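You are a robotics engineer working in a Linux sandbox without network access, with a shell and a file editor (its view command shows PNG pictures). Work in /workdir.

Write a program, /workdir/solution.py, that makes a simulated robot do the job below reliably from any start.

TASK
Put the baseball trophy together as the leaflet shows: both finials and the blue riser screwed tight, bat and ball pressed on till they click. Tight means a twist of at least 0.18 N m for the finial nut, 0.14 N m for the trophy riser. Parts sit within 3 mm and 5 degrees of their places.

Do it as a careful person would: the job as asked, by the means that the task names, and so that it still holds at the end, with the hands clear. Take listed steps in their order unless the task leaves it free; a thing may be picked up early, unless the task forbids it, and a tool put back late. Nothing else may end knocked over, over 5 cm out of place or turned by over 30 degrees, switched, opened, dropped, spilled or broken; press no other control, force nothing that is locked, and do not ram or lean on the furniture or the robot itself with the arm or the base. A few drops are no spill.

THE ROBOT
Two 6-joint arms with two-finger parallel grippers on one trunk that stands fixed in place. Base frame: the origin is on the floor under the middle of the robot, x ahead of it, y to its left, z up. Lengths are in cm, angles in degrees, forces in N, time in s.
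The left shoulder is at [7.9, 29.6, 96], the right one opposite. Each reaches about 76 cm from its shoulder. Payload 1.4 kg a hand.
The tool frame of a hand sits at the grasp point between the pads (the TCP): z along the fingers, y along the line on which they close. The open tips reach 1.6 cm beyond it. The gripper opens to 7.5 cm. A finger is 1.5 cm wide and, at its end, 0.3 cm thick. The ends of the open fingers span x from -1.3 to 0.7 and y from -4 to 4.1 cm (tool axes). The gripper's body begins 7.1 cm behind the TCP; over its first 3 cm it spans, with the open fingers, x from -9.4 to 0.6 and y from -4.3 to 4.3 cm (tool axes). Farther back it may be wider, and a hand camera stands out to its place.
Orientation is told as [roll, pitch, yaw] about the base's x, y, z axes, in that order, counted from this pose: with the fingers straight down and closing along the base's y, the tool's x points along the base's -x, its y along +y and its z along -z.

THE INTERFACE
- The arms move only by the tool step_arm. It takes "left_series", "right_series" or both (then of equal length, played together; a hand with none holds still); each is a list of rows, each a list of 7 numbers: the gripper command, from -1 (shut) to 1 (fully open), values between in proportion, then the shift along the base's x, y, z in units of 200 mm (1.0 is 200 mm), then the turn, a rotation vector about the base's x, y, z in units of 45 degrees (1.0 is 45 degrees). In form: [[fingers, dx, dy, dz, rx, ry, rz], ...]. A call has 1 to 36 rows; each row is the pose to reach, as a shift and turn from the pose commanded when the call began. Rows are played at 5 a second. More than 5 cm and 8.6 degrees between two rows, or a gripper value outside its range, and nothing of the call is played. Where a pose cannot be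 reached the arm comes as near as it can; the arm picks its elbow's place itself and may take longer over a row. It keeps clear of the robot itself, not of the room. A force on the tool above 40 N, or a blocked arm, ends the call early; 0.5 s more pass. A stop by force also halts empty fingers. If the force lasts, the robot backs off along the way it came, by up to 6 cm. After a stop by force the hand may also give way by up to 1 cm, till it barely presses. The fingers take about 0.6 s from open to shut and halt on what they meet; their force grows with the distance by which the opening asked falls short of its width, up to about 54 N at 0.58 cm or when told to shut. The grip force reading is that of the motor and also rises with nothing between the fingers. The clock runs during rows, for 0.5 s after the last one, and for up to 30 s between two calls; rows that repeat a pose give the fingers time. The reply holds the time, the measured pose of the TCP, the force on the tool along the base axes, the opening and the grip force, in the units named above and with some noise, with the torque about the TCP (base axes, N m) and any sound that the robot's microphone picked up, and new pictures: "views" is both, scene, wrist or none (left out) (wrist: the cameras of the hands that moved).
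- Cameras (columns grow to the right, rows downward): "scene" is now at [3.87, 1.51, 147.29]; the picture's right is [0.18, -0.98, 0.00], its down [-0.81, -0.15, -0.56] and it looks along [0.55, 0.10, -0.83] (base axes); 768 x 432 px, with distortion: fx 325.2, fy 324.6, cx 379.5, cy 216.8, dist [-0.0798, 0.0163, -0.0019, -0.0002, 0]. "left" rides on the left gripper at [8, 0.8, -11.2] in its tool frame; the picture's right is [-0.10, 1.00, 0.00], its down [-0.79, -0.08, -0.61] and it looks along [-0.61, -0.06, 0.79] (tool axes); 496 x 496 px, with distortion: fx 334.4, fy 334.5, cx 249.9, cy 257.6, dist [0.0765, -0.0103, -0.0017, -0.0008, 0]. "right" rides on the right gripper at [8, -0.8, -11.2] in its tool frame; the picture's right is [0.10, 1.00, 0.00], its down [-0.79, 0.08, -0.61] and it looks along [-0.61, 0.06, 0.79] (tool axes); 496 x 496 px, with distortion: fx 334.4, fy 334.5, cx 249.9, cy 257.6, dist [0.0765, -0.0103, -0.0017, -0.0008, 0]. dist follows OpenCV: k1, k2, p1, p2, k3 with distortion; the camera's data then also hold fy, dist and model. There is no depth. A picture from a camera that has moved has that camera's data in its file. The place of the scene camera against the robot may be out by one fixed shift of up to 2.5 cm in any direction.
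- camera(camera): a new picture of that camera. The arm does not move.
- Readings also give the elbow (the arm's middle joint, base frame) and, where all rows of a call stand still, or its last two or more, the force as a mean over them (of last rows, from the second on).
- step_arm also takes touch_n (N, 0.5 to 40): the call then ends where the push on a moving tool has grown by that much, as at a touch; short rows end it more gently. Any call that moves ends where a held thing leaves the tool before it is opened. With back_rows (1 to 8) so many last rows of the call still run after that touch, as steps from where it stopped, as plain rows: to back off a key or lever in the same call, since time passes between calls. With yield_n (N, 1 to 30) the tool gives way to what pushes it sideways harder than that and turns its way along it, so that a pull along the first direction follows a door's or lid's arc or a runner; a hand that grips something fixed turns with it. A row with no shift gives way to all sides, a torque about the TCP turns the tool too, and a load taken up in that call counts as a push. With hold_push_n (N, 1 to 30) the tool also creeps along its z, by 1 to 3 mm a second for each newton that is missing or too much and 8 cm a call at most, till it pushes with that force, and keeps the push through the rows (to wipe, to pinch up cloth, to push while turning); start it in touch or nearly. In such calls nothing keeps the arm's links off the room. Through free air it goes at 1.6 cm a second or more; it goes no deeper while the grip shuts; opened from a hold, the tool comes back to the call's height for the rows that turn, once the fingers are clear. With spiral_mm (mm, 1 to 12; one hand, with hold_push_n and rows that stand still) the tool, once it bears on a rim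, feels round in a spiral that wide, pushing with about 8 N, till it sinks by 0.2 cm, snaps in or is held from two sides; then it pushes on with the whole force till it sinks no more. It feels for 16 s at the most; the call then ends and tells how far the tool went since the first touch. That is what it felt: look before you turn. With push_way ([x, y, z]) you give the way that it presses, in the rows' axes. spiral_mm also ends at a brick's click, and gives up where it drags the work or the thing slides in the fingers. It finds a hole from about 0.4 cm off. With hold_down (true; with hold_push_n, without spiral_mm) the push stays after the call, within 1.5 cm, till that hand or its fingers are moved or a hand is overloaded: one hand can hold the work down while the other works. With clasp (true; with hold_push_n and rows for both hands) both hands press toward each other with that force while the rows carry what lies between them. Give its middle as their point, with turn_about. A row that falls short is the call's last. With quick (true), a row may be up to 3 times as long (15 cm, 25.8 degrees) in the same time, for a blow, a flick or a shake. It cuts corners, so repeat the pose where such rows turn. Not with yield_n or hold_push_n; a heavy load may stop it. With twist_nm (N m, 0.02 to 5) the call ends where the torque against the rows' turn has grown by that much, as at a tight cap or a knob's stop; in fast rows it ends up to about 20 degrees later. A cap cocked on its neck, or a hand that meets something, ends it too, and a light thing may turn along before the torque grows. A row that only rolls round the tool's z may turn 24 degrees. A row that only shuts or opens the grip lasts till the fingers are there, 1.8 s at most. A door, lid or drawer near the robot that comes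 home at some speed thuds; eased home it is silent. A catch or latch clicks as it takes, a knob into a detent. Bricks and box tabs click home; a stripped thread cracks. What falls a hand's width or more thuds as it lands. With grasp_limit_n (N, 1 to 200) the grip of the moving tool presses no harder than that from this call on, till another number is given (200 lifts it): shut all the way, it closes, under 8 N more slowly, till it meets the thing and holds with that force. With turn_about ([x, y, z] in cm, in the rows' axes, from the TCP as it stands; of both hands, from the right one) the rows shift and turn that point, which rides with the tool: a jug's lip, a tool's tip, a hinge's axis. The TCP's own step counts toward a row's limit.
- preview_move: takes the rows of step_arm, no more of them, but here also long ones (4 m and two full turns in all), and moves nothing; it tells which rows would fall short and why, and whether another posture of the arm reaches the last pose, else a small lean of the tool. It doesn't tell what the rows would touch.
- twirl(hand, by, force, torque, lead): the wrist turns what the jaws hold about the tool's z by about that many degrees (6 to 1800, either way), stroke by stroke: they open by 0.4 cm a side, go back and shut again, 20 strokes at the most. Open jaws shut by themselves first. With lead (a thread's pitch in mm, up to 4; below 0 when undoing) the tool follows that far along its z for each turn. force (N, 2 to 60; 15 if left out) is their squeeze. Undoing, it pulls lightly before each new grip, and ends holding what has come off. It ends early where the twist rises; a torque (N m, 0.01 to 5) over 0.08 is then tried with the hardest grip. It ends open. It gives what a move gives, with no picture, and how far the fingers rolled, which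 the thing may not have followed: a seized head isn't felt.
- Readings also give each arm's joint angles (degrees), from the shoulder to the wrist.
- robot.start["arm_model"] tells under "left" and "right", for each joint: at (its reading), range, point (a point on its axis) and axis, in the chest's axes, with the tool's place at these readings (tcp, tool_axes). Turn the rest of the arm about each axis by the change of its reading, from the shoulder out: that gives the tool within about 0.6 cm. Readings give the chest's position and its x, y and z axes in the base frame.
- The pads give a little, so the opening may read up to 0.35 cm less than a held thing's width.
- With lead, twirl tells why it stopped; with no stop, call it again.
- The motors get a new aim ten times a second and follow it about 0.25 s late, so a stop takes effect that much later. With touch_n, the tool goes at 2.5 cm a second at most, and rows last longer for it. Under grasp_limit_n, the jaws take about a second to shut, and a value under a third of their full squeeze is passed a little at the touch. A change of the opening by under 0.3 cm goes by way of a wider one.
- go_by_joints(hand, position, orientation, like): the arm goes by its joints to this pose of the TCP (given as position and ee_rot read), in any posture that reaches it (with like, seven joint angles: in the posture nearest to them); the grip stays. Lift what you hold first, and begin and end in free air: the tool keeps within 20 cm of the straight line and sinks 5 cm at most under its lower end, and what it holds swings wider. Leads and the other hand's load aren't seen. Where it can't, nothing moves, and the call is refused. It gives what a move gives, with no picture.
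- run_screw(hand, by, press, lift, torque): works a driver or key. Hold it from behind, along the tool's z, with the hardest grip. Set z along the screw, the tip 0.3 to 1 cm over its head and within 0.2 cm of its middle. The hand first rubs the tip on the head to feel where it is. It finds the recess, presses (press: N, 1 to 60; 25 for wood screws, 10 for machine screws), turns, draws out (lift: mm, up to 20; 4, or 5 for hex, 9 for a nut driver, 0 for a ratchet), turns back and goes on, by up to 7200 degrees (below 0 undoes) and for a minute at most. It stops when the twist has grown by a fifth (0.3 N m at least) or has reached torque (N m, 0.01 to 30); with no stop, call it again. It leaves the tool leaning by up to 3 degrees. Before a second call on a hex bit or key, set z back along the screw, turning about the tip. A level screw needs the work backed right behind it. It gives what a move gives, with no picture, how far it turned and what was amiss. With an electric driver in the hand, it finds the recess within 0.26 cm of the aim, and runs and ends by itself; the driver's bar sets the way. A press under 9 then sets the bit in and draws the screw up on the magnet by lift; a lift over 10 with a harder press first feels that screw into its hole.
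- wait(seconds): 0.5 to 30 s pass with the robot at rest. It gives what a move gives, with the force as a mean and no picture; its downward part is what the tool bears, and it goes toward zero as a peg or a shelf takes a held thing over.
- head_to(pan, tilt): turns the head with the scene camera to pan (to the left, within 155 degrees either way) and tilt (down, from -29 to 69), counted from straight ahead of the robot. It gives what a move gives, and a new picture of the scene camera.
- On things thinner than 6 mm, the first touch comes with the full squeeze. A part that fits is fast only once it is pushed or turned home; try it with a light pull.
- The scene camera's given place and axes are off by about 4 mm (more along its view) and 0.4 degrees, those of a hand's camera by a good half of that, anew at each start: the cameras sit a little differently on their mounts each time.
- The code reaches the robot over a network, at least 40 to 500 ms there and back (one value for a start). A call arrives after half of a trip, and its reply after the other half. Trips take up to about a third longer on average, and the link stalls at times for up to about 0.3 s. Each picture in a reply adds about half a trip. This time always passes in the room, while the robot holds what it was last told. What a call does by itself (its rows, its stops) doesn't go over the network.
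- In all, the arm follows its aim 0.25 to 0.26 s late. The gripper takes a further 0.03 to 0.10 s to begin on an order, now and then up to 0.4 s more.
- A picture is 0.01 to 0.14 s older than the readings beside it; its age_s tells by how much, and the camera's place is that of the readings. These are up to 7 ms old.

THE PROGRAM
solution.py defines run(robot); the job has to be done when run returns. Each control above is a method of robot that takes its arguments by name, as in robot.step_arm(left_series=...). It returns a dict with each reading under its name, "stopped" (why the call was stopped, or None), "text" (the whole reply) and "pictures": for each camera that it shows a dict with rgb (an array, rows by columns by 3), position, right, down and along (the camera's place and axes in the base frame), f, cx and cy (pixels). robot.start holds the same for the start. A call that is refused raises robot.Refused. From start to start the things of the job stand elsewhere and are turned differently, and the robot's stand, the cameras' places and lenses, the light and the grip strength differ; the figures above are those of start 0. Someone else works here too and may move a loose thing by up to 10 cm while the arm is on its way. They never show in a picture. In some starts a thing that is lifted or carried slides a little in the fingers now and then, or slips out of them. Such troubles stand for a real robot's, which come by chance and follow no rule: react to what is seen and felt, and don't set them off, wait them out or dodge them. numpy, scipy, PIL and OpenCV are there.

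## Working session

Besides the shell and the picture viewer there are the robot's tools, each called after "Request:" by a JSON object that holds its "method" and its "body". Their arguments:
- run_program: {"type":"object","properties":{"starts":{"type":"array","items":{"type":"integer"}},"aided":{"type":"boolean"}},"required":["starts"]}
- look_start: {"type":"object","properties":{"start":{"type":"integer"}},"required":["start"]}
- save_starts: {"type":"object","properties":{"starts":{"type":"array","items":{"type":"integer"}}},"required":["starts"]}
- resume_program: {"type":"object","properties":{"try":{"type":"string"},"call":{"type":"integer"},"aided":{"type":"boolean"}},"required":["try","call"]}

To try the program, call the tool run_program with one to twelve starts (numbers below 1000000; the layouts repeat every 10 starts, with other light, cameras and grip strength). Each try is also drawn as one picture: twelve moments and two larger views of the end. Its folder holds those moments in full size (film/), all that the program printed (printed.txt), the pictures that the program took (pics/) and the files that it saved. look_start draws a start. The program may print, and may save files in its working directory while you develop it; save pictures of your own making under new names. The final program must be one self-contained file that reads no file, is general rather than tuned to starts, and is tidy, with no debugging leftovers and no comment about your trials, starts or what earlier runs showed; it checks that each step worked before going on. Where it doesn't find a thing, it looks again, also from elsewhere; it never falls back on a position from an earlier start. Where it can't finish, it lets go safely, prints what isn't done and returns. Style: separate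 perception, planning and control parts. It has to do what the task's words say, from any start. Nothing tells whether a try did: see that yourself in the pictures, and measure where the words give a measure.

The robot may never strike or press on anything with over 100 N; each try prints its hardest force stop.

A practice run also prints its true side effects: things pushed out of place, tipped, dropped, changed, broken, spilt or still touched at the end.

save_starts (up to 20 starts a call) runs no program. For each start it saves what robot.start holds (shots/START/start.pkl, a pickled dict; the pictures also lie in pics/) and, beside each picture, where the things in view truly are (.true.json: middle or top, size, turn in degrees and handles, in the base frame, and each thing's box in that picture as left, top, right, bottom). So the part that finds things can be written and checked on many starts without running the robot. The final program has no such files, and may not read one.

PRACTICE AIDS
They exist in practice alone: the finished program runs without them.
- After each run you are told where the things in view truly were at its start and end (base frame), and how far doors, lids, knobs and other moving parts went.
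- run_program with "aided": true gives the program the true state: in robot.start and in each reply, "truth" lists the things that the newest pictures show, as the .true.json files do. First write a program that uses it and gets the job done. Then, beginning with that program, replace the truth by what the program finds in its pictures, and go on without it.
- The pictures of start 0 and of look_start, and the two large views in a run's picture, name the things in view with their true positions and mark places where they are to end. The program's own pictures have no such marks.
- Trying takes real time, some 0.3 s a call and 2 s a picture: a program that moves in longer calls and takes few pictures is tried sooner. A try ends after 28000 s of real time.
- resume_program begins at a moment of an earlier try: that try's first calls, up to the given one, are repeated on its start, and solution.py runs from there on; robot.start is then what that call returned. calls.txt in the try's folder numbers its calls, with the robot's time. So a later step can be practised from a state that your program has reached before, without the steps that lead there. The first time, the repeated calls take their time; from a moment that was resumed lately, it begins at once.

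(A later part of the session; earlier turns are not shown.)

```bash
cd /workdir && cat src/d_planning.py
```

```text
# ======================================================================================
# Planning: where to build, how to take hold of a part, where to set it down, which way to go
# ======================================================================================

# tips: how high over the part's foot the fingertips go; width and force: of the grip; spread: the opening before it;
# lean: the hand's lean that shows the part best; slack: how far the part may slide in the fingers.
Grip = namedtuple("Grip", "tips width force spread lean slack", defaults=(16, 0.9))
GRIPS = {"bat": Grip(4.6, 1.25, 50, 4.4), "column": Grip(4.8, 3.1, 40, 6.2), "finial": Grip(0.3, 2.45, 40, 5.4),
         "riser": Grip(0.3, 3.4, 40, 6.3), "ball": Grip(2.2, 4.8, 54, 7.5, lean=24),
         "slab": Grip(SLAB_HEIGHT, 0.45, 54, 3.4, slack=0.4), "base": Grip(BASE_HEIGHT, 0.45, 54, 2.6)}
SLAB_END_GRIP = Grip(0.15, 5.1, 40, 7.5)
LYING_GRIP_AT = {"bat": 5.6, "column": 5.2, "finial": 0.9, "riser": 0.9, "ball": BALL_MIDDLE}
PAD = np.array([-0.15, 0.0, 1.0])

# seat: the part's foot in the base's frame; pin: how far its peg or rod stands out; twist: what makes it tight, in N m.
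Step = namedtuple("Step", "kind seat pin twist")
PRESSED, THREAD_LENGTH, PITCH = ("bat", "ball"), 0.6, 0.1
SLAB_FOOT = BASE_HEIGHT + COLUMN_HEIGHT
SLAB_TOP = SLAB_FOOT + SLAB_HEIGHT
LEAFLET = [Step("bat", (0, 0, BASE_HEIGHT), PEG_HEIGHT, None),
           *[Step("column", (x, 0, BASE_HEIGHT), ROD_TOP - BASE_HEIGHT, None) for x in (ROD_X, -ROD_X)],
           Step("slab", (0, 0, SLAB_FOOT), ROD_TOP - SLAB_FOOT, None),
           *[Step("finial", (x, 0, SLAB_TOP), ROD_TOP - SLAB_TOP, 0.18) for x in (ROD_X, -ROD_X)],
           Step("riser", (0, 0, SLAB_TOP), STUD_HEIGHT, 0.14),
           Step("ball", (0, 0, SLAB_TOP + RISER_HEIGHT), PEG_HEIGHT, None)]

# relative: the tool's pose in the part's frame; rise: how far over it the hand waits and looks.
Hold = namedtuple("Hold", "side part relative grip rise lean ease")
Slide = namedtuple("Slide", "hold shift blockers swept")


def pinch_pose(point, lowest, yaw, lean):
    """The tool with its pads round an upright line through point, and its lowest corner at a given height."""
    rotation = hand_rotation(yaw, lean)
    position = point - rotation @ PAD
    position[2] = lowest - (FINGER[:4] @ rotation.T)[:, 2].min()
    return pose(position, rotation)


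def hover_pose(tool, rise):
    """Over a grasp, and drawn back the more the hand leans."""
    return shifted(tool, rise * (UP - 0.6 * tool[:3, 2] * [1, 1, 0]))


def footprint(body, spacing=1.5):
    """Points that cover the table under a block."""
    half = body.solids[0].half
    axes = [np.linspace(-h, h, 2 + int(2 * h / spacing)) for h in half[:2]]
    return apply(body.pose, np.array(list(itertools.product(*axes, [0.5]))))


def joint_path(corners, pace):
    """Joint angles from corner to corner, in steps that at pace 1 each fit a row."""
    path = [corners[0]]
    for a, b in zip(corners, corners[1:]):
        path += list(np.linspace(a, b, 3 + int(max(abs(b - a) / [5, 5, 6, 7, 7, 8]) / pace))[1:])
    return path


def likeliest_aim(misses):
    """Where a pin most likely is, from where it is seen, if a part has failed to go on it at these places."""
    steps = np.arange(-10, 11) * 0.04
    grid = np.stack(np.meshgrid(steps, steps, indexing="ij"), -1)
    belief = np.exp(-0.5 * (grid ** 2).sum(-1) / 0.13 ** 2)
    for miss in misses:
        belief *= 1 - 0.8 * np.exp(-(np.linalg.norm(grid - miss, axis=-1) / 0.13) ** 4)
    return np.r_[grid.reshape(-1, 2)[ndimage.gaussian_filter(belief, 2).argmax()], 0]


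class Planner:
    SCREW_RADIUS = (24.0, 37.5, 41.0)
    DIRECT_RADIUS, DIRECT_LEAN = 55.0, 33
    LEANS = (0, 8, 16, 24, 32, 39, 45, 49)

    def __init__(self, world):
        self.world = world
        self.failed = []

    @contextlib.contextmanager
    def trying(self, tool):
        """A pose of a hand at which something goes wrong is thought less of from then on."""
        self.failed.append(tool)
        yield
        self.failed.pop()

    def margin(self, side, tool, bend=0.0):
        return KINEMATICS[side].margin(tool, self.world.calibration.offsets(side), bend)

    def ease(self, side, tools, opening, without=(), carried=None):
        """How well a hand can take all of these poses; None if it can't."""
        margin = self.margin(side, tools[0], 10)
        if margin >= 3:
            margin = min(margin, *[self.margin(side, tool, 10) for tool in tools[-1:] + tools[1:-1]])
        if margin < 3 or apply(tools[0], WRIST_SKIN)[:, 2].min() < self.world.table() + 0.45:
            return None
        points = hand_points(opening) if carried is None else np.vstack([hand_points(opening), carried])
        room = self.world.room(np.array([apply(tool, points) for tool in tools]), without, 2.0).min()
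        if room < 0.4:
            return None
        failures = sum(np.linalg.norm(difference(tools[0], tool) / [3, 3, 3, 20, 20, 20]) < 1 for tool in self.failed)
        return 2.5 * np.sqrt(room) + 0.15 * min(margin, 12) - 0.012 * abs(KINEMATICS[side].joints(tools[0])[5]) - failures

    # ---- taking hold

    def _pinches(self, side, part):
        """Poses of the tool that would hold the part, with their lean and how far they are from the usual way."""
        if not part.upright():
            point = apply(part.pose, UP * LYING_GRIP_AT[part.kind])
            lowest = max(self.world.table() + 0.2, point[2] - 1.2)
            for yaw, lean in itertools.product(heading(part.axis) + np.array([0, 180]), (-38, -32, 0, 16, 32, 45, 49)):
                yield pinch_pose(point, lowest, yaw, lean), lean, 0.0
            return
        if part.kind in ("slab", "base"):
            turns = (0, 10, -10, 20, -20) if part.kind == "base" else (0, 15, -15, 30, -30, 45, -45, 60, -60, 90)
            yaws = [(heading(part.pose[:, 1]) + half + off, 0.015 * abs(off)) for half in (0, 180) for off in turns]
        else:
            yaws = [(KINEMATICS[side].bearing(part.position) + off, 0.0) for off in range(-90, 91, 15)]
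        for (yaw, oddness), lean in itertools.product(yaws, self.LEANS):
            yield pinch_pose(part.position, part.position[2] + GRIPS[part.kind].tips, yaw, lean), lean, oddness

    def _end_pinches(self, slab):
        for end, off, lean in itertools.product((1, -1), (0, 7, -7, 14, -14), (*self.LEANS, 47, 51)):
            point = apply(slab.pose, [end * (slab.solids[0].half[0] - 0.9), 0, 0])
            yaw = heading(-end * slab.pose[:, 0]) + off
            yield pinch_pose(point, slab.position[2] + SLAB_END_GRIP.tips, yaw, lean), lean, 0.03 * abs(off)

    def holds(self, side, part, by_end=False, without=()):
        """The ways in which a hand can take hold of a part, the easiest first."""
        grip = SLAB_END_GRIP if by_end else GRIPS[part.kind]
        top = part.corners()[:, 2].max()
        holds = []
        for spread in (grip.spread, min(grip.spread, grip.width + 1.9)):
            for tool, lean, oddness in self._end_pinches(part) if by_end else self._pinches(side, part):
                rise = 4.5 if part.kind == "base" else max(3.0, top + 2.6 - tool[2, 3])
                ignored = [*without] if part.kind == "base" else [*without, part]
                tools = [shifted(tool, UP * 1.3 * (part.kind == "base")), hover_pose(tool, rise)]
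                ease = self.ease(side, tools, spread, ignored)
                if ease is not None:
                    holds.append(Hold(side, part, inverse(part.pose) @ tool, grip._replace(spread=spread), rise, lean,
                                      ease - oddness - 0.035 * abs(lean - grip.lean)))
            if holds:
                break
        return sorted(holds, key=lambda hold: -hold.ease)

    # ---- setting down

    def best_pose(self, hold, grip, poses, heights, poor_view=np.zeros(3)):
        """Of the poses for a held part, the one that its hand reaches best at all these heights over it."""
        opening, best = min(hold.grip.width + 1.8, 7.5), (None, None)
        for where in poses:
            tools = [shifted(where, UP * height) @ inverse(grip) for height in heights]
            ease = self.ease(hold.side, tools, opening, [hold.part])
            if ease is not None:
                ease -= (tools[0][:3, 0] @ poor_view) ** 2
                if best[0] is None or ease > best[0]:
                    best = (ease, where)
        return best

    def seat_pose(self, hold, grip, step):
        """How the held part is best turned on its seat: (ease, pose in the base's frame), or Nones."""
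        base = self.world.trophy()[0].pose
        yaws = (0, 180) if step.kind == "slab" else range(0, 360, 15)
        low = 1.0 if step.kind in ("slab", "finial", "riser") else 0.0
        poses = [base @ flat_pose(step.seat, yaw) for yaw in yaws]
        ease, where = self.best_pose(hold, grip, poses, (low, step.pin + 3), poor_view=base[:3, 0])
        return ease, None if where is None else inverse(base) @ where

    def direct_hold(self, side, parts, step):
        """The best hold on one of the parts with which the hand can mount it at once, or None."""
        best = (-np.inf, None)
        for part in parts:
            tried = set()
            for hold in self.holds(side, part) if part.upright() else ():
                key = hold.lean if part.kind != "slab" else tuple(hold.relative[:2, 1].round(1)) + (hold.lean,)
                if hold.lean <= self.DIRECT_LEAN and key not in tried and len(tried) < 12:
                    tried.add(key)
                    ease, _ = self.seat_pose(hold, inverse(hold.relative), step)
                    if ease is not None and hold.ease + ease > best[0]:
                        best = (hold.ease + ease, hold)
        return best[1]

    def spots(self, part, worker, keep_off=None):
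        """Free places on the table for a part, those that suit the working arm first."""
        ground, table = self.world.ground, self.world.table()
        size = 7.0 if part.kind == "slab" else 1.0 if part.upright() else 3.0
        cells = GRID[::4, ::4].reshape(-1, 3) + UP * table
        radius = KINEMATICS[worker].distance(cells)
        cells = cells[(on_grid(ground.rim, cells) > size + 3.5) & (radius > 30) & (radius < 62) & (cells[:, 0] > 28)
                      & (abs(cells[:, 1]) < 48)]
        room = self.world.room(cells + UP * 0.5, [part], size + 7.0) - size
        if keep_off is not None:
            room = np.minimum(room, cKDTree(keep_off[:, :2]).query(cells[:, :2])[0] - size)
        hidden = np.any([body.hides(self.world.eye, cells + UP * 0.5) for body in self.world.trophy()], axis=0)
        radius = KINEMATICS[worker].distance(cells)
        cost = (0.35 * np.maximum(radius - 46, 0) + 1.5 * np.maximum(radius - 53, 0) + 0.3 * np.maximum(36 - radius, 0)
                + 0.06 * np.linalg.norm(cells - part.position, axis=1) + 0.9 * (7 - room) + 3 * hidden
                + 0.3 * np.maximum(9 - on_grid(ground.rim, cells), 0))
        order = np.argsort(cost)
        return [(cost[k], cells[k]) for k in order if room[k] > 3.5]

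    def landing(self, hold, grip, spots, upright=True):
        """Where the hand can set its part down, standing or else lying with its foot away: (cost, pose), or Nones."""
        kinematics, tried = KINEMATICS[hold.side], 0
        lean = angle_between(grip[:3, 2], -UP) if upright else hold.lean
        for cost, spot in spots:
            if kinematics.distance(spot) > 47 + 0.42 * lean:
                continue
            if upright:
                poses = [flat_pose(spot, yaw) for yaw in range(0, 360, 20)]
            else:
                poses = [lying_pose(hold.part.kind, spot, kinematics.bearing(spot) + 180 + off) for off in (0, 25, -25, 50, -50)]
            ease, where = self.best_pose(hold, grip, poses, (0, 3))
            if ease is not None:
                return cost - ease, where
            tried += 1
            if tried == 10:
                break
        return None, None

    def hemmed_in(self):
        """The loose parts that would be hard to take once the trophy has grown beside them."""
        world, built = self.world, self.world.mounted
        near = [part for part in world.loose if world.base.clearance(part.corners()).min() < 7]
        stuck = []
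        for part in near:
            before = LEAFLET[:max(k for k, step in enumerate(LEAFLET) if step.kind == part.kind)]
            world.mounted = [(Body(step.kind, pose()), pose(step.seat)) for step in before]
            if not any(hold.ease > 2.8 for side in SIDES for hold in self.holds(side, part, without=world.loose)):
                stuck.append(part)
        world.mounted = built
        return stuck

    def relay(self, part, worker, keep_off=None):
        """A hold and the places for setting the part down elsewhere, if possible upright: (hold, spots), or None."""
        spots = self.spots(part, worker, keep_off)
        if part.upright():
            spots = [(cost, spot) for cost, spot in spots if np.linalg.norm(spot - part.position) > 4]
        holds = [hold for side in SIDES for hold in self.holds(side, part)]
        for upright in (True,) if part.upright() else (True, False):
            best, tried = (np.inf, None), set()
            for hold in holds:
                key = (hold.side, hold.lean, part.upright() or hold.relative[2, 0] > 0)
                if key not in tried:
                    tried.add(key)
                    cost, _ = self.landing(hold, inverse(hold.relative), spots, upright)
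                    if cost is not None and cost - hold.ease + (hold.side != worker) < best[0]:
                        best = (cost - hold.ease + (hold.side != worker), hold)
            if best[1] is not None:
                return best[1], spots
        return None

    # ---- sliding the base and the slab

    def can_screw(self, side, slack):
        rods = apply(self.world.calibration.base(), [[ROD_X, 0, 0], [-ROD_X, 0, 0]])
        radius = KINEMATICS[side].distance(rods)
        return radius.min() > self.SCREW_RADIUS[0] - 3 and radius.max() < self.SCREW_RADIUS[2] + slack

    def _in_the_way(self, body, shift):
        """The points that a sliding block sweeps and the loose parts near them; None if the table has no room."""
        ground, under = self.world.ground, footprint(body)
        steps = np.linspace(0, 1, 2 + int(np.linalg.norm(shift) / 1.5))
        swept = (under + steps[:, None, None] * shift).reshape(-1, 3)
        inner = body.position + 0.8 * (under - body.position) + steps[:, None, None] * shift
        if (on_grid(ground.rim, inner).min() < 0.5 or on_grid(ground.rim, under + shift).min() < 0.5
                or on_grid(ground.low, under + shift).min() < 3 or on_grid(ground.low, swept).min() < 0.5):
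            return None
        parts = [part for part in self.world.loose if part is not body]
        return swept, [part for part in parts if part.clearance(swept).min() < 1.6 or part.clearance(under + shift).min() < 3.2]

    def station(self):
        """The working arm and the place for the base, at which that arm can screw with its hand upright."""
        base, loose, best = self.world.trophy()[0], self.world.loose, (np.inf, None, None)
        rods = apply(base.pose, [[ROD_X, 0, 0], [-ROD_X, 0, 0]])
        shifts = (GRID[::3, ::3].reshape(-1, 3) - base.position) * [1, 1, 0]
        for side, kinematics in KINEMATICS.items():
            far = [part for part in loose if kinematics.distance(part.position) > self.DIRECT_RADIUS]
            if self.can_screw(side, -1):
                best = min(best, (len(far) - 0.5, side, base.position), key=lambda entry: entry[0])
            radius = kinematics.distance(rods + shifts[:, None])
            nearest, good, farthest = self.SCREW_RADIUS
            fitting = ((radius.min(1) > nearest) & (radius.max(1) > good - 2) & (radius.max(1) < farthest)
                       & (abs(base.position[1] + shifts[:, 1]) < 42))
            for shift, reach in zip(shifts[fitting], radius.max(1)[fitting]):
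                way = self._in_the_way(base, shift)
                if way is not None:
                    edge = on_grid(self.world.ground.rim, footprint(base) + shift).min()
                    cost = (1.5 + 0.08 * np.linalg.norm(shift) + len({*far, *way[1]}) + 0.3 * len(way[1])
                            + 0.4 * max(3.5 - edge, 0) + 0.6 * max(reach - good, 0))
                    best = min(best, (cost, side, base.position + shift), key=lambda entry: entry[0])
        if best[1] is None:
            raise Trouble("there is no room for the base within reach")
        return best[1:]

    def slide(self, body, shifts, worker):
        """The best way to drag the base or the slab by one of the shifts, or by a good part of it. None if there is none."""
        movable = [part for part in self.world.loose if part is not body]
        holds = [hold for side in SIDES for hold in self.holds(side, body, body.kind == "slab", movable)[:14]]
        best = (np.inf, None)
        for rank, whole in enumerate(shifts):
            way = self._in_the_way(body, whole)
            if way is None or body.kind == "slab" and self.world.trophy()[0].clearance(way[0]).min() < 2:
                continue
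            for hold in holds:
                tool = body.pose @ hold.relative
                tools = [hover_pose(tool, hold.rise)]
                for share in np.linspace(0, 1, 7):
                    if self.ease(hold.side, [shifted(tool, whole * share), shifted(tool, whole * share + UP * 5)],
                                 hold.grip.spread, [body, *movable]) is None:
                        break
                    tools.append(shifted(tool, whole * share))
                share = (len(tools) - 2) / 6
                if share < 0.3:
                    continue
                hand = np.vstack([apply(tool, hand_points(hold.grip.spread)) for tool in tools])
                blockers = [part for part in movable if part in way[1] or part.clearance(hand).min() < 1.0]
                cost = 3 * len(blockers) + 6 * (share < 1) + 3 * (1 - share) + (hold.side != worker) - hold.ease + 0.3 * rank
                if cost < best[0]:
                    low = hand[hand[:, 2] < self.world.table() + 9.5]
                    best = (cost, Slide(hold, whole * share, blockers, np.vstack([way[0], low])))
        return best[1]

    # ---- looking and travelling

    def viewpoint(self, side, target, turned, distances=(27, 32, 38)):
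        """A pose from which the hand's camera sees a point clear of the fingers, or None."""
        yaw = KINEMATICS[side].bearing(target) + turned
        for distance, lean in itertools.product(distances, (12, 20, 28, 36, 44)):
            rotation = hand_rotation(yaw, lean)
            tool = pose(target - rotation @ (distance * unit([-0.45, 0, 1]) + CAMERA.mean(0)), rotation)
            if self.margin(side, tool) > 6 and self.world.room(apply(tool, hand_points(7.5))).min() > 3:
                return tool
        return None

    def _way_up(self, side, tool, height):
        """Poses that lead up to a height, drawn in where the arm's reach asks for it."""
        poses = [tool]
        inward = -direction(KINEMATICS[side].bearing(tool[:3, 3]))
        for z in np.linspace(tool[2, 3], height, 2 + int((height - tool[2, 3]) / 2.2))[1:] if height > tool[2, 3] else ():
            tries = (shifted(poses[-1], UP * (z - poses[-1][2, 3]) + inward * back) for back in np.arange(0, 8, 0.5))
            higher = next((p for p in tries if self.margin(side, p) > 3), None)
            if higher is None:
                break
            poses.append(higher)
        return poses

    def over(self, side, tool, rise):
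        return self._way_up(side, tool, tool[2, 3] + rise)[-1]

    def route(self, side, start, goal, points, without=()):
        """Joint angles, one set a row, that lead up, across and down, no higher than the things on the table ask."""
        kinematics, table, best = KINEMATICS[side], self.world.table(), (-np.inf, None)
        if kinematics.joints(start) is None or kinematics.joints(goal) is None:
            raise Trouble(f"the {side} hand cannot reach there")
        high = max(start[2, 3], goal[2, 3])
        for height in np.arange(high, max(high, table + 27) + 0.1, 2.5):
            up, down = (self._way_up(side, end, height) for end in (start, goal))
            a, b = kinematics.joints(up[-1]), kinematics.joints(down[-1])
            near, far = sorted((a, b), key=lambda q: kinematics.distance(kinematics.forward(q)[:3, 3]))
            for corners in ((a, b), (a, np.r_[far[0], near[1:]], b)):
                across = joint_path(corners, 1.0)
                checked = [kinematics.forward(q) for q in joint_path(corners, 0.5)]
                checked += [p for way in (up, down) for p in way if np.linalg.norm((p - way[0])[:2, 3]) > 0.6]
                swept = np.array([apply(tool, points) for tool in checked])
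                room = min(self.world.room(swept, without, 3.0).min(), swept[..., 2].min() - table + 1)
                if room > best[0] + 0.2:
                    best = (room, [*map(kinematics.joints, up[1:]), *across, *map(kinematics.joints, down[::-1])])
                if room > 2.5:
                    return best[1]
        if best[0] < 0.3:
            raise Trouble(f"the {side} hand has no free way")
        return best[1]
```

```bash
cd /workdir && cat src/e_control.py src/g_job.py
```

```text
# ======================================================================================
# Control: soft joints with friction, moved to true poses
# ======================================================================================

FULL_OPENING = 7.5
MOST_ROWS = 36


class Link:
    """The robot, with its newest readings, and whether the last that a press fit was heard to do was to click home."""

    def __init__(self, robot):
        self.robot, self.reply, self.clicked = robot, robot.start, False

    def call(self, control, **arguments):
        try:
            self.reply = {**self.reply, **getattr(self.robot, control)(**arguments)}
        except self.robot.Refused as refusal:
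            raise Trouble(f"{control} was refused: {refusal}") from refusal
        heard = " ".join(line for line in self.reply["text"].splitlines() if "heard" in line)
        for sound in re.findall("snap|click|pop", heard):
            self.clicked = sound != "pop"
        return self.reply


class Arm:
    """Moves one hand. A joint only moves once its command leads it by its play, so that lead is sent along."""

    STIFFNESS = np.radians([80, 80, 80, 10, 10, 10]) * 100

    def __init__(self, link, side, calibration):
        self.link, self.side, self.calibration = link, side, calibration
        self.kinematics = KINEMATICS[side]
        self.lead = np.zeros(6)
        self.way = np.zeros(6)
        self.last_approach = np.ones(6)
        self.opening = FULL_OPENING

    @staticmethod
    def play(q):
        """The shoulder's play grows with the load that it bears."""
        return np.array([0.36, 0.72 + 1.15 * abs(np.sin(np.radians(q[1]))), 0.9, 0.88, 0.72, 0.75])

    def reading(self, name):
        return self.link.reply[f"{self.side}_{name}"]

    def read_tool(self):
        rotation = Rotation.from_euler("xyz", self.reading("ee_rot"), degrees=True).as_matrix()
        return pose(self.reading("position"), rotation @ FINGERS_DOWN)

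    def read_joints(self):
        q = self.kinematics.joints(self.read_tool())
        return np.delete(self.reading("joint angles"), 2) if q is None else q

    def joints(self):
        return self.read_joints() + self.calibration.offsets(self.side)

    def tool(self):
        return self.kinematics.forward(self.joints())

    def width(self):
        return self.reading("grip_width")

    def _play(self, commands, still, views, options):
        """Sends joint commands as rows, in as many calls as they need. Tells whether all were played."""
        poses = [self.kinematics.forward(commands[0])]
        for a, b in zip(commands, commands[1:]):
            step = difference(self.kinematics.forward(b), poses[-1])
            size = max(np.linalg.norm(step[:3]) / 4.5, np.linalg.norm(step[3:]) / 8.2)
            count = 1 + int(size / (3 if options.get("quick") else 1))
            poses += [self.kinematics.forward(a + (b - a) * k / count) for k in range(1, count + 1)]
        poses += poses[-1:] * still
        grip = self.opening / FULL_OPENING * 2 - 1
        for first in range(0, len(poses) - 1, MOST_ROWS):
            steps = [difference(p, poses[first]) for p in poses[first + 1:first + 1 + MOST_ROWS]]
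            rows = [[grip, *map(float, step[:3] / 20), *map(float, step[3:] / 45)] for step in steps]
            reply = self.link.call("step_arm", **{f"{self.side}_series": rows}, **options,
                                   views=views if first + 1 + MOST_ROWS >= len(poses) else "none")
            if reply["stopped"] or "out of reach" in reply["text"]:
                return False
        return True

    def follow(self, path, push=None, touching=False, still=1, views="none", **options):
        """Plays true joint angles, one set a row. push lists the force to exert at each. Tells if all were played."""
        began, offsets = self.read_joints(), self.calibration.offsets(self.side)
        commands, before, way = [began + self.lead], began, self.way
        for k, q in enumerate(path):
            goal = q - offsets
            moves = abs(goal - before) > 0.03
            way, before = np.where(moves, np.sign(goal - before), way), np.where(moves, goal, before)
            commands.append(before + way * self.play(q))
            if push is not None:
                commands[-1] = commands[-1] + np.degrees(self.kinematics.jacobian(q)[:3].T @ push[k]) / self.STIFFNESS
        played = self._play(commands, still + (len(path) == 0), views, options)
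        ended = self.read_joints()
        kept = touching | (abs(ended - began) < 0.15) & (np.ptp(commands, axis=0) < 2 * self.play(ended) + 0.5)
        self._note(way, np.where(kept & played, commands[-1] - ended, way * self.play(ended)))
        return played

    def _note(self, way, lead):
        """After a stop the command is where the joints are."""
        self.way, self.lead = (np.zeros(6), np.zeros(6)) if self.link.reply["stopped"] else (way, lead)

    def urge(self, change):
        """Moves the command on by so many degrees of each joint, whatever the hand is up against."""
        command = self.read_joints() + self.lead
        self._play([command + change * share for share in (0, 0.5, 1)], 1, "none", {})
        self._note(self.way, command + change - self.read_joints())

    def relax(self, push=0.0):
        """Takes the strain out of the joints, but for a push downward, so that the hand stays put as it lets go."""
        self.way = np.zeros(6)
        self.follow([self.joints()], push=[-UP * push], touching=True, still=2)

    def line(self, goal, pace=1.0, start=None):
        """Joint angles along the straight line to a pose, pace cm apart."""
        start = self.tool() if start is None else start
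        step = difference(goal, start)
        count = 1 + int(max(np.linalg.norm(step[:3]) / pace, np.linalg.norm(step[3:]) / (2.5 * pace)))
        path = [self.kinematics.joints(nudged(start, step * k / count)) for k in range(1, count + 1)]
        if any(q is None for q in path):
            raise Trouble(f"the {self.side} hand cannot reach there")
        return path

    def approach(self, goal, rise=1.5, **options):
        """Comes down to a pose from above with every joint in steady motion, which makes the end repeatable."""
        above = shifted(goal, UP * rise)
        lead_in = self.line(above, 1.5)
        down = np.array([lead_in[-1], *self.line(goal, 0.5, above)])
        travel = down[-1] - down[0]
        way = self.last_approach = np.where(travel + 0.33 + 0.18 * self.last_approach < 0, -1, 1)
        down -= np.linspace(1, 0, len(down))[:, None] * way * np.maximum([0.8, 1.4, 1.4, 1.3, 1.1, 1.1] - abs(travel), 0)
        return self.follow([*lead_in[:-1], down[0], *down], still=2, **options)

    def settle(self, goal, within, rounds=3):
        """Approaches a pose till the hand is within that many cm of it, or rests on something just short of it."""
        height = np.inf
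        for _ in range(rounds):
            self.approach(goal)
            miss = difference(self.tool(), goal)[:3]
            rests, height = miss[2] > 0 and abs(miss[2] - height) < 0.1, miss[2]
            if np.linalg.norm(miss * [1, 1, 0 if rests else 0.55]) < within:
                return

    def set_fingers(self, opening, **options):
        self.opening = float(np.clip(opening, 0, FULL_OPENING))
        self.follow([], touching=True, **options)

    def look(self):
        self.follow([], touching=True, still=0, views="wrist")
        picture = self.link.reply["pictures"][self.side]
        view = View(picture, self.read_tool(), self.width())
        self.calibration.place(view, self.side, self.read_joints())
        return view


# ======================================================================================
# The job
# ======================================================================================

MISHAPS = (Trouble, ValueError, LookupError, RuntimeError, np.linalg.LinAlgError, cv2.error)


class Job:
    """Takes stock of the table before each action, and does the next thing that the leaflet needs."""

    TABLE_GUESS = 75.0
    MOST_ACTIONS, MOST_TROUBLES_IN_A_ROW, MOST_SECONDS = 70, 7, 3000

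    def __init__(self, robot):
        self.link = Link(robot)
        self.calibration = Calibration(self.TABLE_GUESS)
        self.world = World(self.calibration)
        self.planner = Planner(self.world)
        self.hands = {side: Hand(Arm(self.link, side, self.calibration), self.world, self.planner) for side in SIDES}
        self.worker, self.station, self.base_slides = None, None, 0
        self.done = 0

    def wanted(self):
        return [step.kind for step in LEAFLET[len(self.world.mounted):]]

    def hand(self, side):
        """A hand that is ready for work, with the other out of its way."""
        for other in self.hands.values():
            if other.side != side:
                other.park()
        if not self.hands[side].calibrated:
            self.hands[side].calibrate()
        return self.hands[side]

    def look_from_head(self, pan=0, tilt=55):
        view = View(self.link.call("head_to", pan=pan, tilt=tilt)["pictures"]["scene"])
        self.calibration.place(view, "scene")
        self.world.take_in(view, self.wanted())

    def take_stock(self):
        for hand in self.hands.values():
            hand.park()
        for pan in (0, 25, -25):
            try:
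                return self.look_from_head(pan)
            except Trouble as trouble:
                print(trouble)
        raise Trouble("the table could not be made out")

    def loose(self, kind):
        """The loose parts of a kind; if the head sees none, it and the hands look again from elsewhere."""
        def found():
            return [part for part in self.world.loose if part.kind == kind]

        for pan, tilt in ((20, 62), (-20, 62), (0, 55)):
            if not found():
                self.look_from_head(pan, tilt)
        base, other = self.world.trophy()[0].position, (set(SIDES) - {self.worker}).pop()
        looks = [(self.worker, base[:2] + shift) for shift in ([10, 0], [4, 14], [4, -14])]
        looks += [(side, (x, y * SIDES[side])) for side in (self.worker, other) for x, y in ((42, 60), (62, 40), (62, 8), (38, 20))]
        for side, place in looks:
            if not found():
                self.hand(side).look_round(np.r_[place, self.world.table()], self.wanted())
        if not found():
            self.world.phantoms.clear()
            raise Trouble(f"no {kind} can be found")
        return found()

    def relay(self, part, keep_off=None):
        plan = self.planner.relay(part, self.worker, keep_off)
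        if plan is not None:
            hand = self.hand(plan[0].side)
            hand.pick(plan[0])
            hand.put_down(plan[1])
        return plan is not None

    def slide(self, body, shifts):
        """Drags a block, or first clears a part out of its way."""
        plan = self.planner.slide(body, shifts, self.worker)
        if plan is None:
            return False
        if plan.blockers:
            return any(self.relay(part, plan.swept) for part in plan.blockers)
        hand = self.hand(plan.hold.side)
        hand.slide(plan)
        if body is self.world.base:
            self.base_slides += 1
            hand.calibrate((0,))
        return True

    def bring_base(self):
        if self.station is None:
            self.worker, self.station = self.planner.station()
        if not self.planner.can_screw(self.worker, min(-1 + 0.8 * self.base_slides, 1.5)):
            base = self.world.trophy()[0]
            if not self.slide(base, [(self.station - base.position) * [1, 1, 0]]):
                self.station = None
                raise Trouble("the base can't be brought within reach")
            return True
        return False

    def bring_nearer(self, parts):
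        """Moves one of the parts to where the working hand can take it, or else clears a neighbour away."""
        kinematics = KINEMATICS[self.worker]
        parts = sorted(parts, key=lambda part: kinematics.distance(part.position))
        if any(self.relay(part) for part in parts):
            return
        part = parts[0]
        if part.kind == "slab":
            inward = [KINEMATICS[side].bearing(part.position) + 180 for side in SIDES]
            shifts = [length * direction(yaw + off) for length in (14, 9) for off in (0, 25, -25) for yaw in inward]
            if self.slide(part, shifts):
                return
        neighbours = [other for other in self.world.loose if other is not part and part.clearance(other.corners()).min() < 7]
        if not any(self.relay(other, part.corners()) for other in neighbours):
            self.hand(min(SIDES, key=lambda side: KINEMATICS[side].distance(part.position))).look_round(part.middle(), self.wanted())
            raise Trouble(f"the {part.kind} can't be taken hold of")

    def act(self):
        """Does one thing toward the next step of the leaflet."""
        step, world = LEAFLET[self.done], self.world
        self.take_stock()
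        if len(world.mounted) == self.done:
            if not any(hand.calibrated for hand in self.hands.values()):
                self.hand(min(SIDES, key=lambda side: KINEMATICS[side].distance(world.trophy()[0].position)))
                return
            if self.done == 0 and (self.bring_base() or any(map(self.relay, self.planner.hemmed_in()))):
                return
            parts = self.loose(step.kind)
            hold = self.planner.direct_hold(self.worker, parts, step)
            if hold is None:
                return self.bring_nearer(parts)
            hand = self.hand(self.worker)
            hand.pick(hold)
            hand.mount(step)
        self.fasten(step)
        self.done += 1

    def fasten(self, step):
        """Makes sure that the part is on its seat, and screws it tight or presses it home where that is still to do."""
        hand = self.hand(self.worker)
        gap = hand.gap_under(step)
        if gap is None:
            self.world.mounted.pop()
            raise Trouble(f"the {step.kind} is not on its seat")
        if step.twist:
            hand.screw(step)
            gap = hand.gap_under(step)
        for _ in range(3):
            if step.kind in PRESSED and not self.link.clicked:
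                hand.press_again()
                gap = hand.gap_under(step)
        if gap is None or gap > 0.35:
            raise Trouble(f"the {step.kind} is not down on its seat")
        if step.kind in PRESSED and not self.link.clicked:
            print(f"the {step.kind} is down, but was not heard to click")
        print(f"the {step.kind} is on, {max(gap, 0):.2f} cm from home by the camera")

    def make_safe(self):
        """Sets down whatever a hand holds and lifts the hands clear."""
        for hand in self.hands.values():
            try:
                hand.check_hold()
                if hand.hold is not None:
                    hand.put_down(self.planner.spots(hand.hold.part, self.worker))
                elif hand.arm.opening < 1:
                    hand.let_go(hand.arm.width() + 1.8, 4.5)
            except MISHAPS as trouble:
                print(trouble)

    def run(self):
        troubles = 0
        for _ in range(self.MOST_ACTIONS):
            if self.done == len(LEAFLET) or troubles == self.MOST_TROUBLES_IN_A_ROW or self.link.reply["clock"] > self.MOST_SECONDS:
                break
            try:
                self.act()
                troubles = 0
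            except MISHAPS as trouble:
                print(trouble)
                troubles += 1
                self.make_safe()
        for hand in self.hands.values():
            try:
                hand.park()
            except MISHAPS as trouble:
                print(trouble)
        left = [step.kind for step in LEAFLET[self.done:]]
        print(f"not done: {', '.join(left)}" if left else "the trophy is put together")


def run(robot):
    Job(robot).run()
```

```bash
cd /workdir && cat src/f_hand.py
```

```text
class Hand:
    """The skills of one hand. Each raises Trouble where it doesn't work out."""

    STROKE = 222.0
    STROKE_FORCE = {"finial": 13, "riser": 10}
    NUT_OPENING = {"finial": 4.65, "riser": 5.1}

    def __init__(self, arm, world, planner):
        self.arm, self.side, self.world, self.planner = arm, arm.side, world, planner
        self.hold, self.grip, self.view = None, None, None
        self.calibrated = False

    # ---- moving and looking

    def points(self):
        points = hand_points(max(self.arm.opening, self.arm.width()))
        return points if self.hold is None else np.vstack([points, apply(self.grip, PART_SKIN[self.hold.part.kind])])

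    def check_hold(self):
        if self.hold is not None and self.arm.width() < min(0.25, self.hold.grip.width / 2):
            kind, self.hold = self.hold.part.kind, None
            raise Trouble(f"the {kind} slipped out of the fingers")

    def travel(self, goal):
        for _ in range(3):
            played = self.arm.follow(self.planner.route(self.side, self.arm.tool(), goal, self.points()))
            if not played:
                self.arm.follow([], touching=True, still=2)
            self.check_hold()
            if played or np.linalg.norm(difference(goal, self.arm.tool())[:3]) < 2:
                return
        raise Trouble(f"the {self.side} arm was held up on its way")

    def rise(self, height):
        goal = self.planner.over(self.side, self.arm.tool(), height)
        for _ in range(2):
            self.arm.follow(self.arm.line(goal, 1.2))
            self.check_hold()
            if difference(goal, self.arm.tool())[2] < 0.8:
                return

    def park(self):
        sign = SIDES[self.side]
        goal = pose([22, 52 * sign, 99], hand_rotation(50 * sign, 10))
        if np.linalg.norm(difference(goal, self.arm.tool())[:3]) > 5:
            self.travel(goal)

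    def sight(self):
        """Looks at the trophy and at what the hand holds. Returns the tool's pose in the base's frame."""
        self.view = self.arm.look()
        self.check_hold()
        if self.hold is None:
            return self.world.sight(self.view, calibrated=self.calibrated)
        self.grip = self.world.measure_grip(self.view, self.hold.part, self.grip)
        return self.world.sight(self.view, self.hold.part, self.grip)

    def face(self, target, turned, **options):
        """Takes the open hand to where its camera sees a point. Tells whether there is such a place."""
        tool = self.planner.viewpoint(self.side, target, turned, **options)
        if tool is not None:
            self.arm.opening = FULL_OPENING
            self.travel(tool)
        return tool is not None

    def calibrate(self, turns=(0, 35, -35)):
        """Learns how the hand and the base truly stand, by looking at the trophy from several sides."""
        looks = 0
        for turned in turns:
            if self.face(self.world.trophy()[0].position + UP * 6, turned):
                self.sight()
                looks += 1
        self.calibrated = self.calibrated or looks > 0

    def look_round(self, target, wanted):
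        if self.face(target, 0, distances=(40, 34)):
            self.world.take_in(self.arm.look(), wanted)

    def gap_under(self, step):
        """How high the part that was mounted last stands over its seat; None if no look shows it there."""
        seat, sighted = apply(self.world.calibration.base(), step.seat), False
        for turned in (None, 30, -30):
            if np.linalg.norm(self.arm.tool()[:3, 3] - seat) < 18 if turned is None else self.face(seat, turned):
                with contextlib.suppress(Trouble):
                    self.sight()
                    sighted, gap = True, self.world.gap_under(self.view, self.world.mounted[-1][0], step.seat)
                    if gap is not None:
                        return gap
        if not sighted:
            raise Trouble("the trophy is not where it was")
        return None

    # ---- taking and leaving

    def _aim(self, hold):
        """The pose of the grasp, by a new look at the part."""
        if hold.part in self.world.trophy():
            within_base = inverse(self.world.base.pose) @ hold.part.pose @ hold.relative
            return self.arm.tool() @ inverse(self.sight()) @ within_base
        self.world.locate(self.arm.look(), hold.part)
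        return hold.part.pose @ hold.relative

    def take(self, hold):
        arm, part, grip = self.arm, hold.part, hold.grip
        with self.planner.trying(part.pose @ hold.relative):
            arm.opening = grip.spread
            self.travel(hover_pose(part.pose @ hold.relative, hold.rise))
            goal = self._aim(hold)
            if np.linalg.norm(difference(hover_pose(goal, hold.rise), arm.tool())[:2]) > 0.8:
                arm.follow(arm.line(hover_pose(goal, hold.rise)))
            arm.approach(shifted(goal, UP * 1.3))
            try:
                goal = self._aim(hold)
                arm.settle(goal, 0.17 if grip.width < 1 else 0.3)
                arm.set_fingers(0, grasp_limit_n=grip.force, still=3)
                if abs(arm.width() - grip.width) > max(0.3, 0.12 * grip.width):
                    raise Trouble(f"the fingers shut to {arm.width()} cm instead of holding the {part.kind}")
            except Trouble:
                self.let_go(grip.spread, hold.rise)
                raise
        self.grip = inverse(arm.tool()) @ goal @ inverse(hold.relative)
        self.grip[1, 3] *= not part.upright() or grip.width == SLAB_END_GRIP.width

    def pick(self, hold):
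        """Lifts a part a little and looks at it. If it has slid far in the fingers, it is put back."""
        self.take(hold)
        self.hold, taken, place = hold, self.grip, hold.part.pose.copy()
        self.world.loose.remove(hold.part)
        self.rise(2.5)
        self._review_grip()
        if self.grip[2, 3] - taken[2, 3] > hold.grip.slack:
            self._set_down(place)
            raise Trouble(f"the {hold.part.kind} slid in the fingers")

    def let_go(self, opening, rise, push=0.0):
        self.hold = None
        self.arm.relax(push)
        self.arm.set_fingers(opening)
        self.rise(rise)

    def _review_grip(self):
        with contextlib.suppress(Trouble):
            self.grip = self.world.measure_grip(self.arm.look(), self.hold.part, self.grip)
        self.check_hold()

    def _set_down(self, where):
        hold, goal = self.hold, shifted(where, -UP * 0.4) @ inverse(self.grip)
        self.arm.approach(goal, 2.0, touching=True)
        if self.arm.tool()[2, 3] > goal[2, 3] + 0.45:
            self.arm.follow(self.arm.line(shifted(self.arm.tool(), -UP * 0.6), 0.3), touching=True)
        hold.part.pose = where
        self.let_go(hold.grip.width + 1.8, hold.rise)
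        self.world.loose.append(hold.part)

    def put_down(self, spots):
        kind, where = self.hold.part.kind, self.planner.landing(self.hold, self.grip, spots)[1]
        if where is None and kind in LYING:
            where = self.planner.landing(self.hold, self.grip, spots, upright=False)[1]
        if where is None:
            raise Trouble(f"there is no place for the {kind}")
        self.travel(shifted(where, UP * 3) @ inverse(self.grip))
        self._review_grip()
        self._set_down(where)

    def slide(self, plan):
        """Drags the base by its peg, or the slab by its end."""
        arm, body = self.arm, plan.hold.part
        self.take(plan.hold)
        began = arm.tool()
        goal = shifted(began, plan.shift + UP * 0.2)
        path = arm.line(goal, 0.8)
        drag = unit(plan.shift) * (6.0 if body is self.world.base else 1.0)
        arm.follow(path, push=[drag * min(1, (k + 1) / 3) for k in range(len(path))], touching=True)
        for _ in range(3):
            short = difference(goal, arm.tool())[:3] @ unit(plan.shift)
            if short < 0.5 or arm.link.reply["stopped"] or arm.width() < 0.25:
                break
            arm.urge((path[-1] - arm.joints()) * min(1, 2 / short))
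        body.pose = shifted(body.pose, difference(arm.tool(), began)[:3] * [1, 1, 0])
        if body is self.world.base:
            self.world.calibration.loosen_base(1.5, 6, body.pose)
        self.let_go(plan.hold.grip.spread, plan.hold.rise + 1)

    # ---- mounting

    def _miss(self, seen, seat):
        """How far the held part's hole is from its seat (of two, the farther sideways and the higher), and its tilt."""
        now = seen @ self.grip
        holes = [[ROD_X, 0, 0], [-ROD_X, 0, 0]] if self.hold.part.kind == "slab" else [[0, 0, 0]]
        off = apply(now, holes) - apply(seat, holes)
        return np.linalg.norm(off[:, :2], axis=1).max(), off[:, 2].max(), angle_between(now[:3, 2], UP)

    def _goal(self, seen, seat, height):
        """The pose of the tool, as the arm reckons, that puts the held part so high over its seat."""
        return self.arm.tool() @ inverse(seen) @ shifted(seat, UP * height) @ inverse(self.grip)

    def _line_up(self, seen, seat, pin):
        """Brings the held part right over its peg or rod. Returns the last sight of the tool."""
        for look in range(7):
            aside, height, tilt = self._miss(seen, seat)
            if aside < 0.08 + 0.02 * look and pin + 0.1 < height < pin + 1.2 and tilt < 1.3 + 0.3 * look:
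                break
            self.arm.approach(self._goal(seen, seat, pin + (0.6 if height < pin + 1.9 and aside < 0.6 else 1.3)))
            seen = self.sight()
        return seen

    def _enter(self, seat, step):
        """Lowers the held part on its pin, and tries beside that place while it only comes to rest on top.
        A press fit is pressed till it clicks. Returns the last sight of the tool."""
        misses, seen, pin = [], self.sight(), step.pin
        for _ in range(8):
            aim = shifted(seat, likeliest_aim(misses))
            seen = self._line_up(seen, aim, pin)
            self.arm.follow(self.arm.line(self._goal(seen, aim, pin - 0.9), 0.3), touching=True, still=2)
            seen = self.sight()
            aside, height, _ = self._miss(seen, seat)
            if height < pin - 0.3 and aside < 0.4:
                if step.kind not in PRESSED or self._press(23) or self._miss(self.sight(), seat)[1] < 0.25:
                    return seen
            if height > pin - 0.3 or aside < 0.4:
                misses.append((seen @ self.grip - seat)[:2, 3])
            self.rise(1.5)
            seen = self.sight()
        raise Trouble(f"the {step.kind} did not go on")

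    def _lower(self, seen, seat):
        """Lets a part down the rods that it has entered."""
        for _ in range(4):
            height = self._miss(seen, seat)[1]
            if height < 0.25:
                return
            self.arm.follow(self.arm.line(self._goal(seen, seat, 3 if height > 5 else -0.4), 0.6), touching=True)
            seen = self.sight()

    def _press(self, most):
        """Presses the held part on its peg, harder and harder till it clicks. Tells whether it did."""
        arm, q = self.arm, self.arm.joints()
        for force in range(7, most + 1, 4):
            if arm.link.clicked or not arm.follow([q] * 2, push=[-UP * (force - 2), -UP * force], touching=True, still=2):
                break
        return arm.link.clicked

    def mount(self, step):
        """Puts the held part on its peg, rod or stud and lets it go. If it slips out, it may have dropped on by itself."""
        hold, world = self.hold, self.world
        seat = self.planner.seat_pose(hold, self.grip, step)[1]
        if seat is None:
            raise Trouble(f"the {step.kind} can't be brought to its seat as it is held")
        world.calibration.loosen_base(0.2, 0.7)
        self.arm.link.clicked = False
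        with self.planner.trying(world.calibration.base() @ seat @ inverse(self.grip)):
            self.travel(world.calibration.base() @ shifted(seat, UP * (step.pin + 2.6)) @ inverse(self.grip))
            try:
                seen = self._enter(seat, step)
                if step.kind not in PRESSED and not step.twist:
                    self._lower(seen, seat)
            except Trouble as trouble:
                if self.hold is not None:
                    height = (inverse(world.calibration.base()) @ self.arm.tool() @ self.grip)[2, 3] - seat[2, 3]
                    self.rise(max(step.pin + 2 - height, 1.5))
                    raise
                print(trouble)
        world.mounted.append((hold.part, seat))
        self.let_go(hold.grip.width + 1.6, hold.rise, push=2.0 if step.kind in PRESSED else 0.0)

    def press_again(self):
        """Takes hold of the part that stands on its peg and presses it home."""
        holds = self.planner.holds(self.side, self.world.trophy()[-1])
        if not holds:
            raise Trouble("the part on the peg can't be taken hold of")
        self.take(holds[0])
        self._press(31)
        self.let_go(holds[0].grip.width + 1.6, holds[0].rise, push=2.0)

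    # ---- screwing

    def _upright(self, foot, yaw):
        """The upright hand round a nut that stands on foot."""
        return pinch_pose(foot, foot[2] + 0.55, self.arm.kinematics.bearing(foot) + yaw, 0)

    def _circle(self, foot, start, angles, sink=0.0):
        poses = [flat_pose(foot - UP * sink * (k + 1) / len(angles), angle) @ pose(-foot) @ start for k, angle in enumerate(angles)]
        path = [self.arm.kinematics.joints(p) for p in poses]
        if any(q is None for q in path):
            raise Trouble("the nut is out of reach")
        return path

    def _turn_open_hand(self, foot, yaw, last=()):
        goal = self._upright(foot, yaw)
        now = wrapped(heading(self.arm.tool()[:, 1]) - 90 - self.arm.kinematics.bearing(foot))
        first = last[0] if last else 0
        angles = first + (now - yaw - first) * np.linspace(1, 0, 3 + int(abs(now - yaw) / 20))[1:] ** 1.3
        self.arm.follow(self._circle(foot, goal, [*angles, *last]), quick=True)

    def _find_nut(self, step):
        """Where the fingers should go for the nut, as the arm reckons, and how high it stands over its seat."""
        seat = apply(self.arm.tool() @ inverse(self.sight()), step.seat)
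        gap = self.world.gap_under(self.view, self.world.mounted[-1][0], step.seat)
        gap = self.world.mounted[-1][1][2, 3] - step.seat[2] if gap is None else float(np.clip(gap, 0, step.pin))
        self.world.note_gap(step.seat, gap)
        return seat + UP * 0.4 * gap, gap

    def _grip_nut(self, step, force):
        for still in (0, 2):
            self.arm.set_fingers(0, grasp_limit_n=force, still=still)
            if abs(self.arm.width() - GRIPS[step.kind].width) < 0.45:
                return
        raise Trouble(f"the fingers missed the {step.kind}")

    def _twist(self):
        return self.arm.reading("moment")[2]

    def _tighten(self, step, foot):
        """Turns the nut slowly in a hard grip. Tells whether it bore the twist that makes it tight, with some to spare."""
        arm, idle, twists, tight = self.arm, [], [0.0, 0.0], False
        self._turn_open_hand(foot, 20, last=(14, 14, 12, 10, 8, 6))
        for change in np.diff(self._circle(foot, arm.tool(), [0, -2, -4, -6]), axis=0):
            arm.urge(change)
            idle.append(self._twist())
        self._grip_nut(step, 45)
        for change in np.diff(self._circle(foot, arm.tool(), np.arange(0, -45, -2)), axis=0):
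            arm.urge(change)
            twists.append(self._twist() - np.mean(idle))
            tight = np.median(twists[-3:]) > step.twist + 0.1 or twists[-1] > step.twist + 0.22
            if tight:
                break
        arm.relax()
        arm.set_fingers(self.NUT_OPENING[step.kind])
        return tight

    def _stroke(self, step, foot, push):
        """Turns the nut in a light grip, which slips before it can strain the thread. Tells whether it went hard."""
        self._turn_open_hand(foot, self.STROKE / 2)
        goal = self._upright(foot, self.STROKE / 2)
        if abs(difference(goal, self.arm.tool())[2]) > 0.4:
            self.arm.approach(goal, 0.8)
        self._grip_nut(step, self.STROKE_FORCE[step.kind])
        share = np.linspace(0, 1, 16)[1:]
        path = self._circle(foot, self.arm.tool(), -self.STROKE * share, PITCH * self.STROKE / 360)
        self.arm.follow(path, push=-UP * push * np.sin(np.pi * share)[:, None], touching=True, twist_nm=0.15, quick=True)
        hard = bool(self.arm.link.reply["stopped"])
        self.arm.set_fingers(self.NUT_OPENING[step.kind], still=0)
        return hard

    def screw(self, step):
        """Runs a nut down stroke by stroke and tightens it, till it has borne its twist in two grips in a row."""
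        arm = self.arm
        arm.opening = self.NUT_OPENING[step.kind]
        self.world.note_gap(step.seat, THREAD_LENGTH)
        self.travel(shifted(self._upright(apply(self.world.calibration.base(), step.seat), 70), UP * 4.8))
        foot, gap = self._find_nut(step)
        try:
            arm.approach(shifted(self._upright(foot, 70), UP * 1.5))
            foot, gap = self._find_nut(step)
            arm.approach(self._upright(foot, 70))
            for stroke in range(24):
                hard = self._stroke(step, foot, 3.0 if gap > THREAD_LENGTH - 0.15 else 0.0)
                if hard or stroke % 4 == 3:
                    foot, gap = self._find_nut(step)
                if (hard or stroke > 11 and stroke % 2) and gap < 0.3 and any(
                        self._tighten(step, foot) for _ in range(1 + hard)) and self._tighten(step, foot):
                    self.world.note_gap(step.seat, 0.0)
                    return
        finally:
            self.let_go(self.NUT_OPENING[step.kind], 4.8)
        raise Trouble(f"the {step.kind} does not come tight")
```

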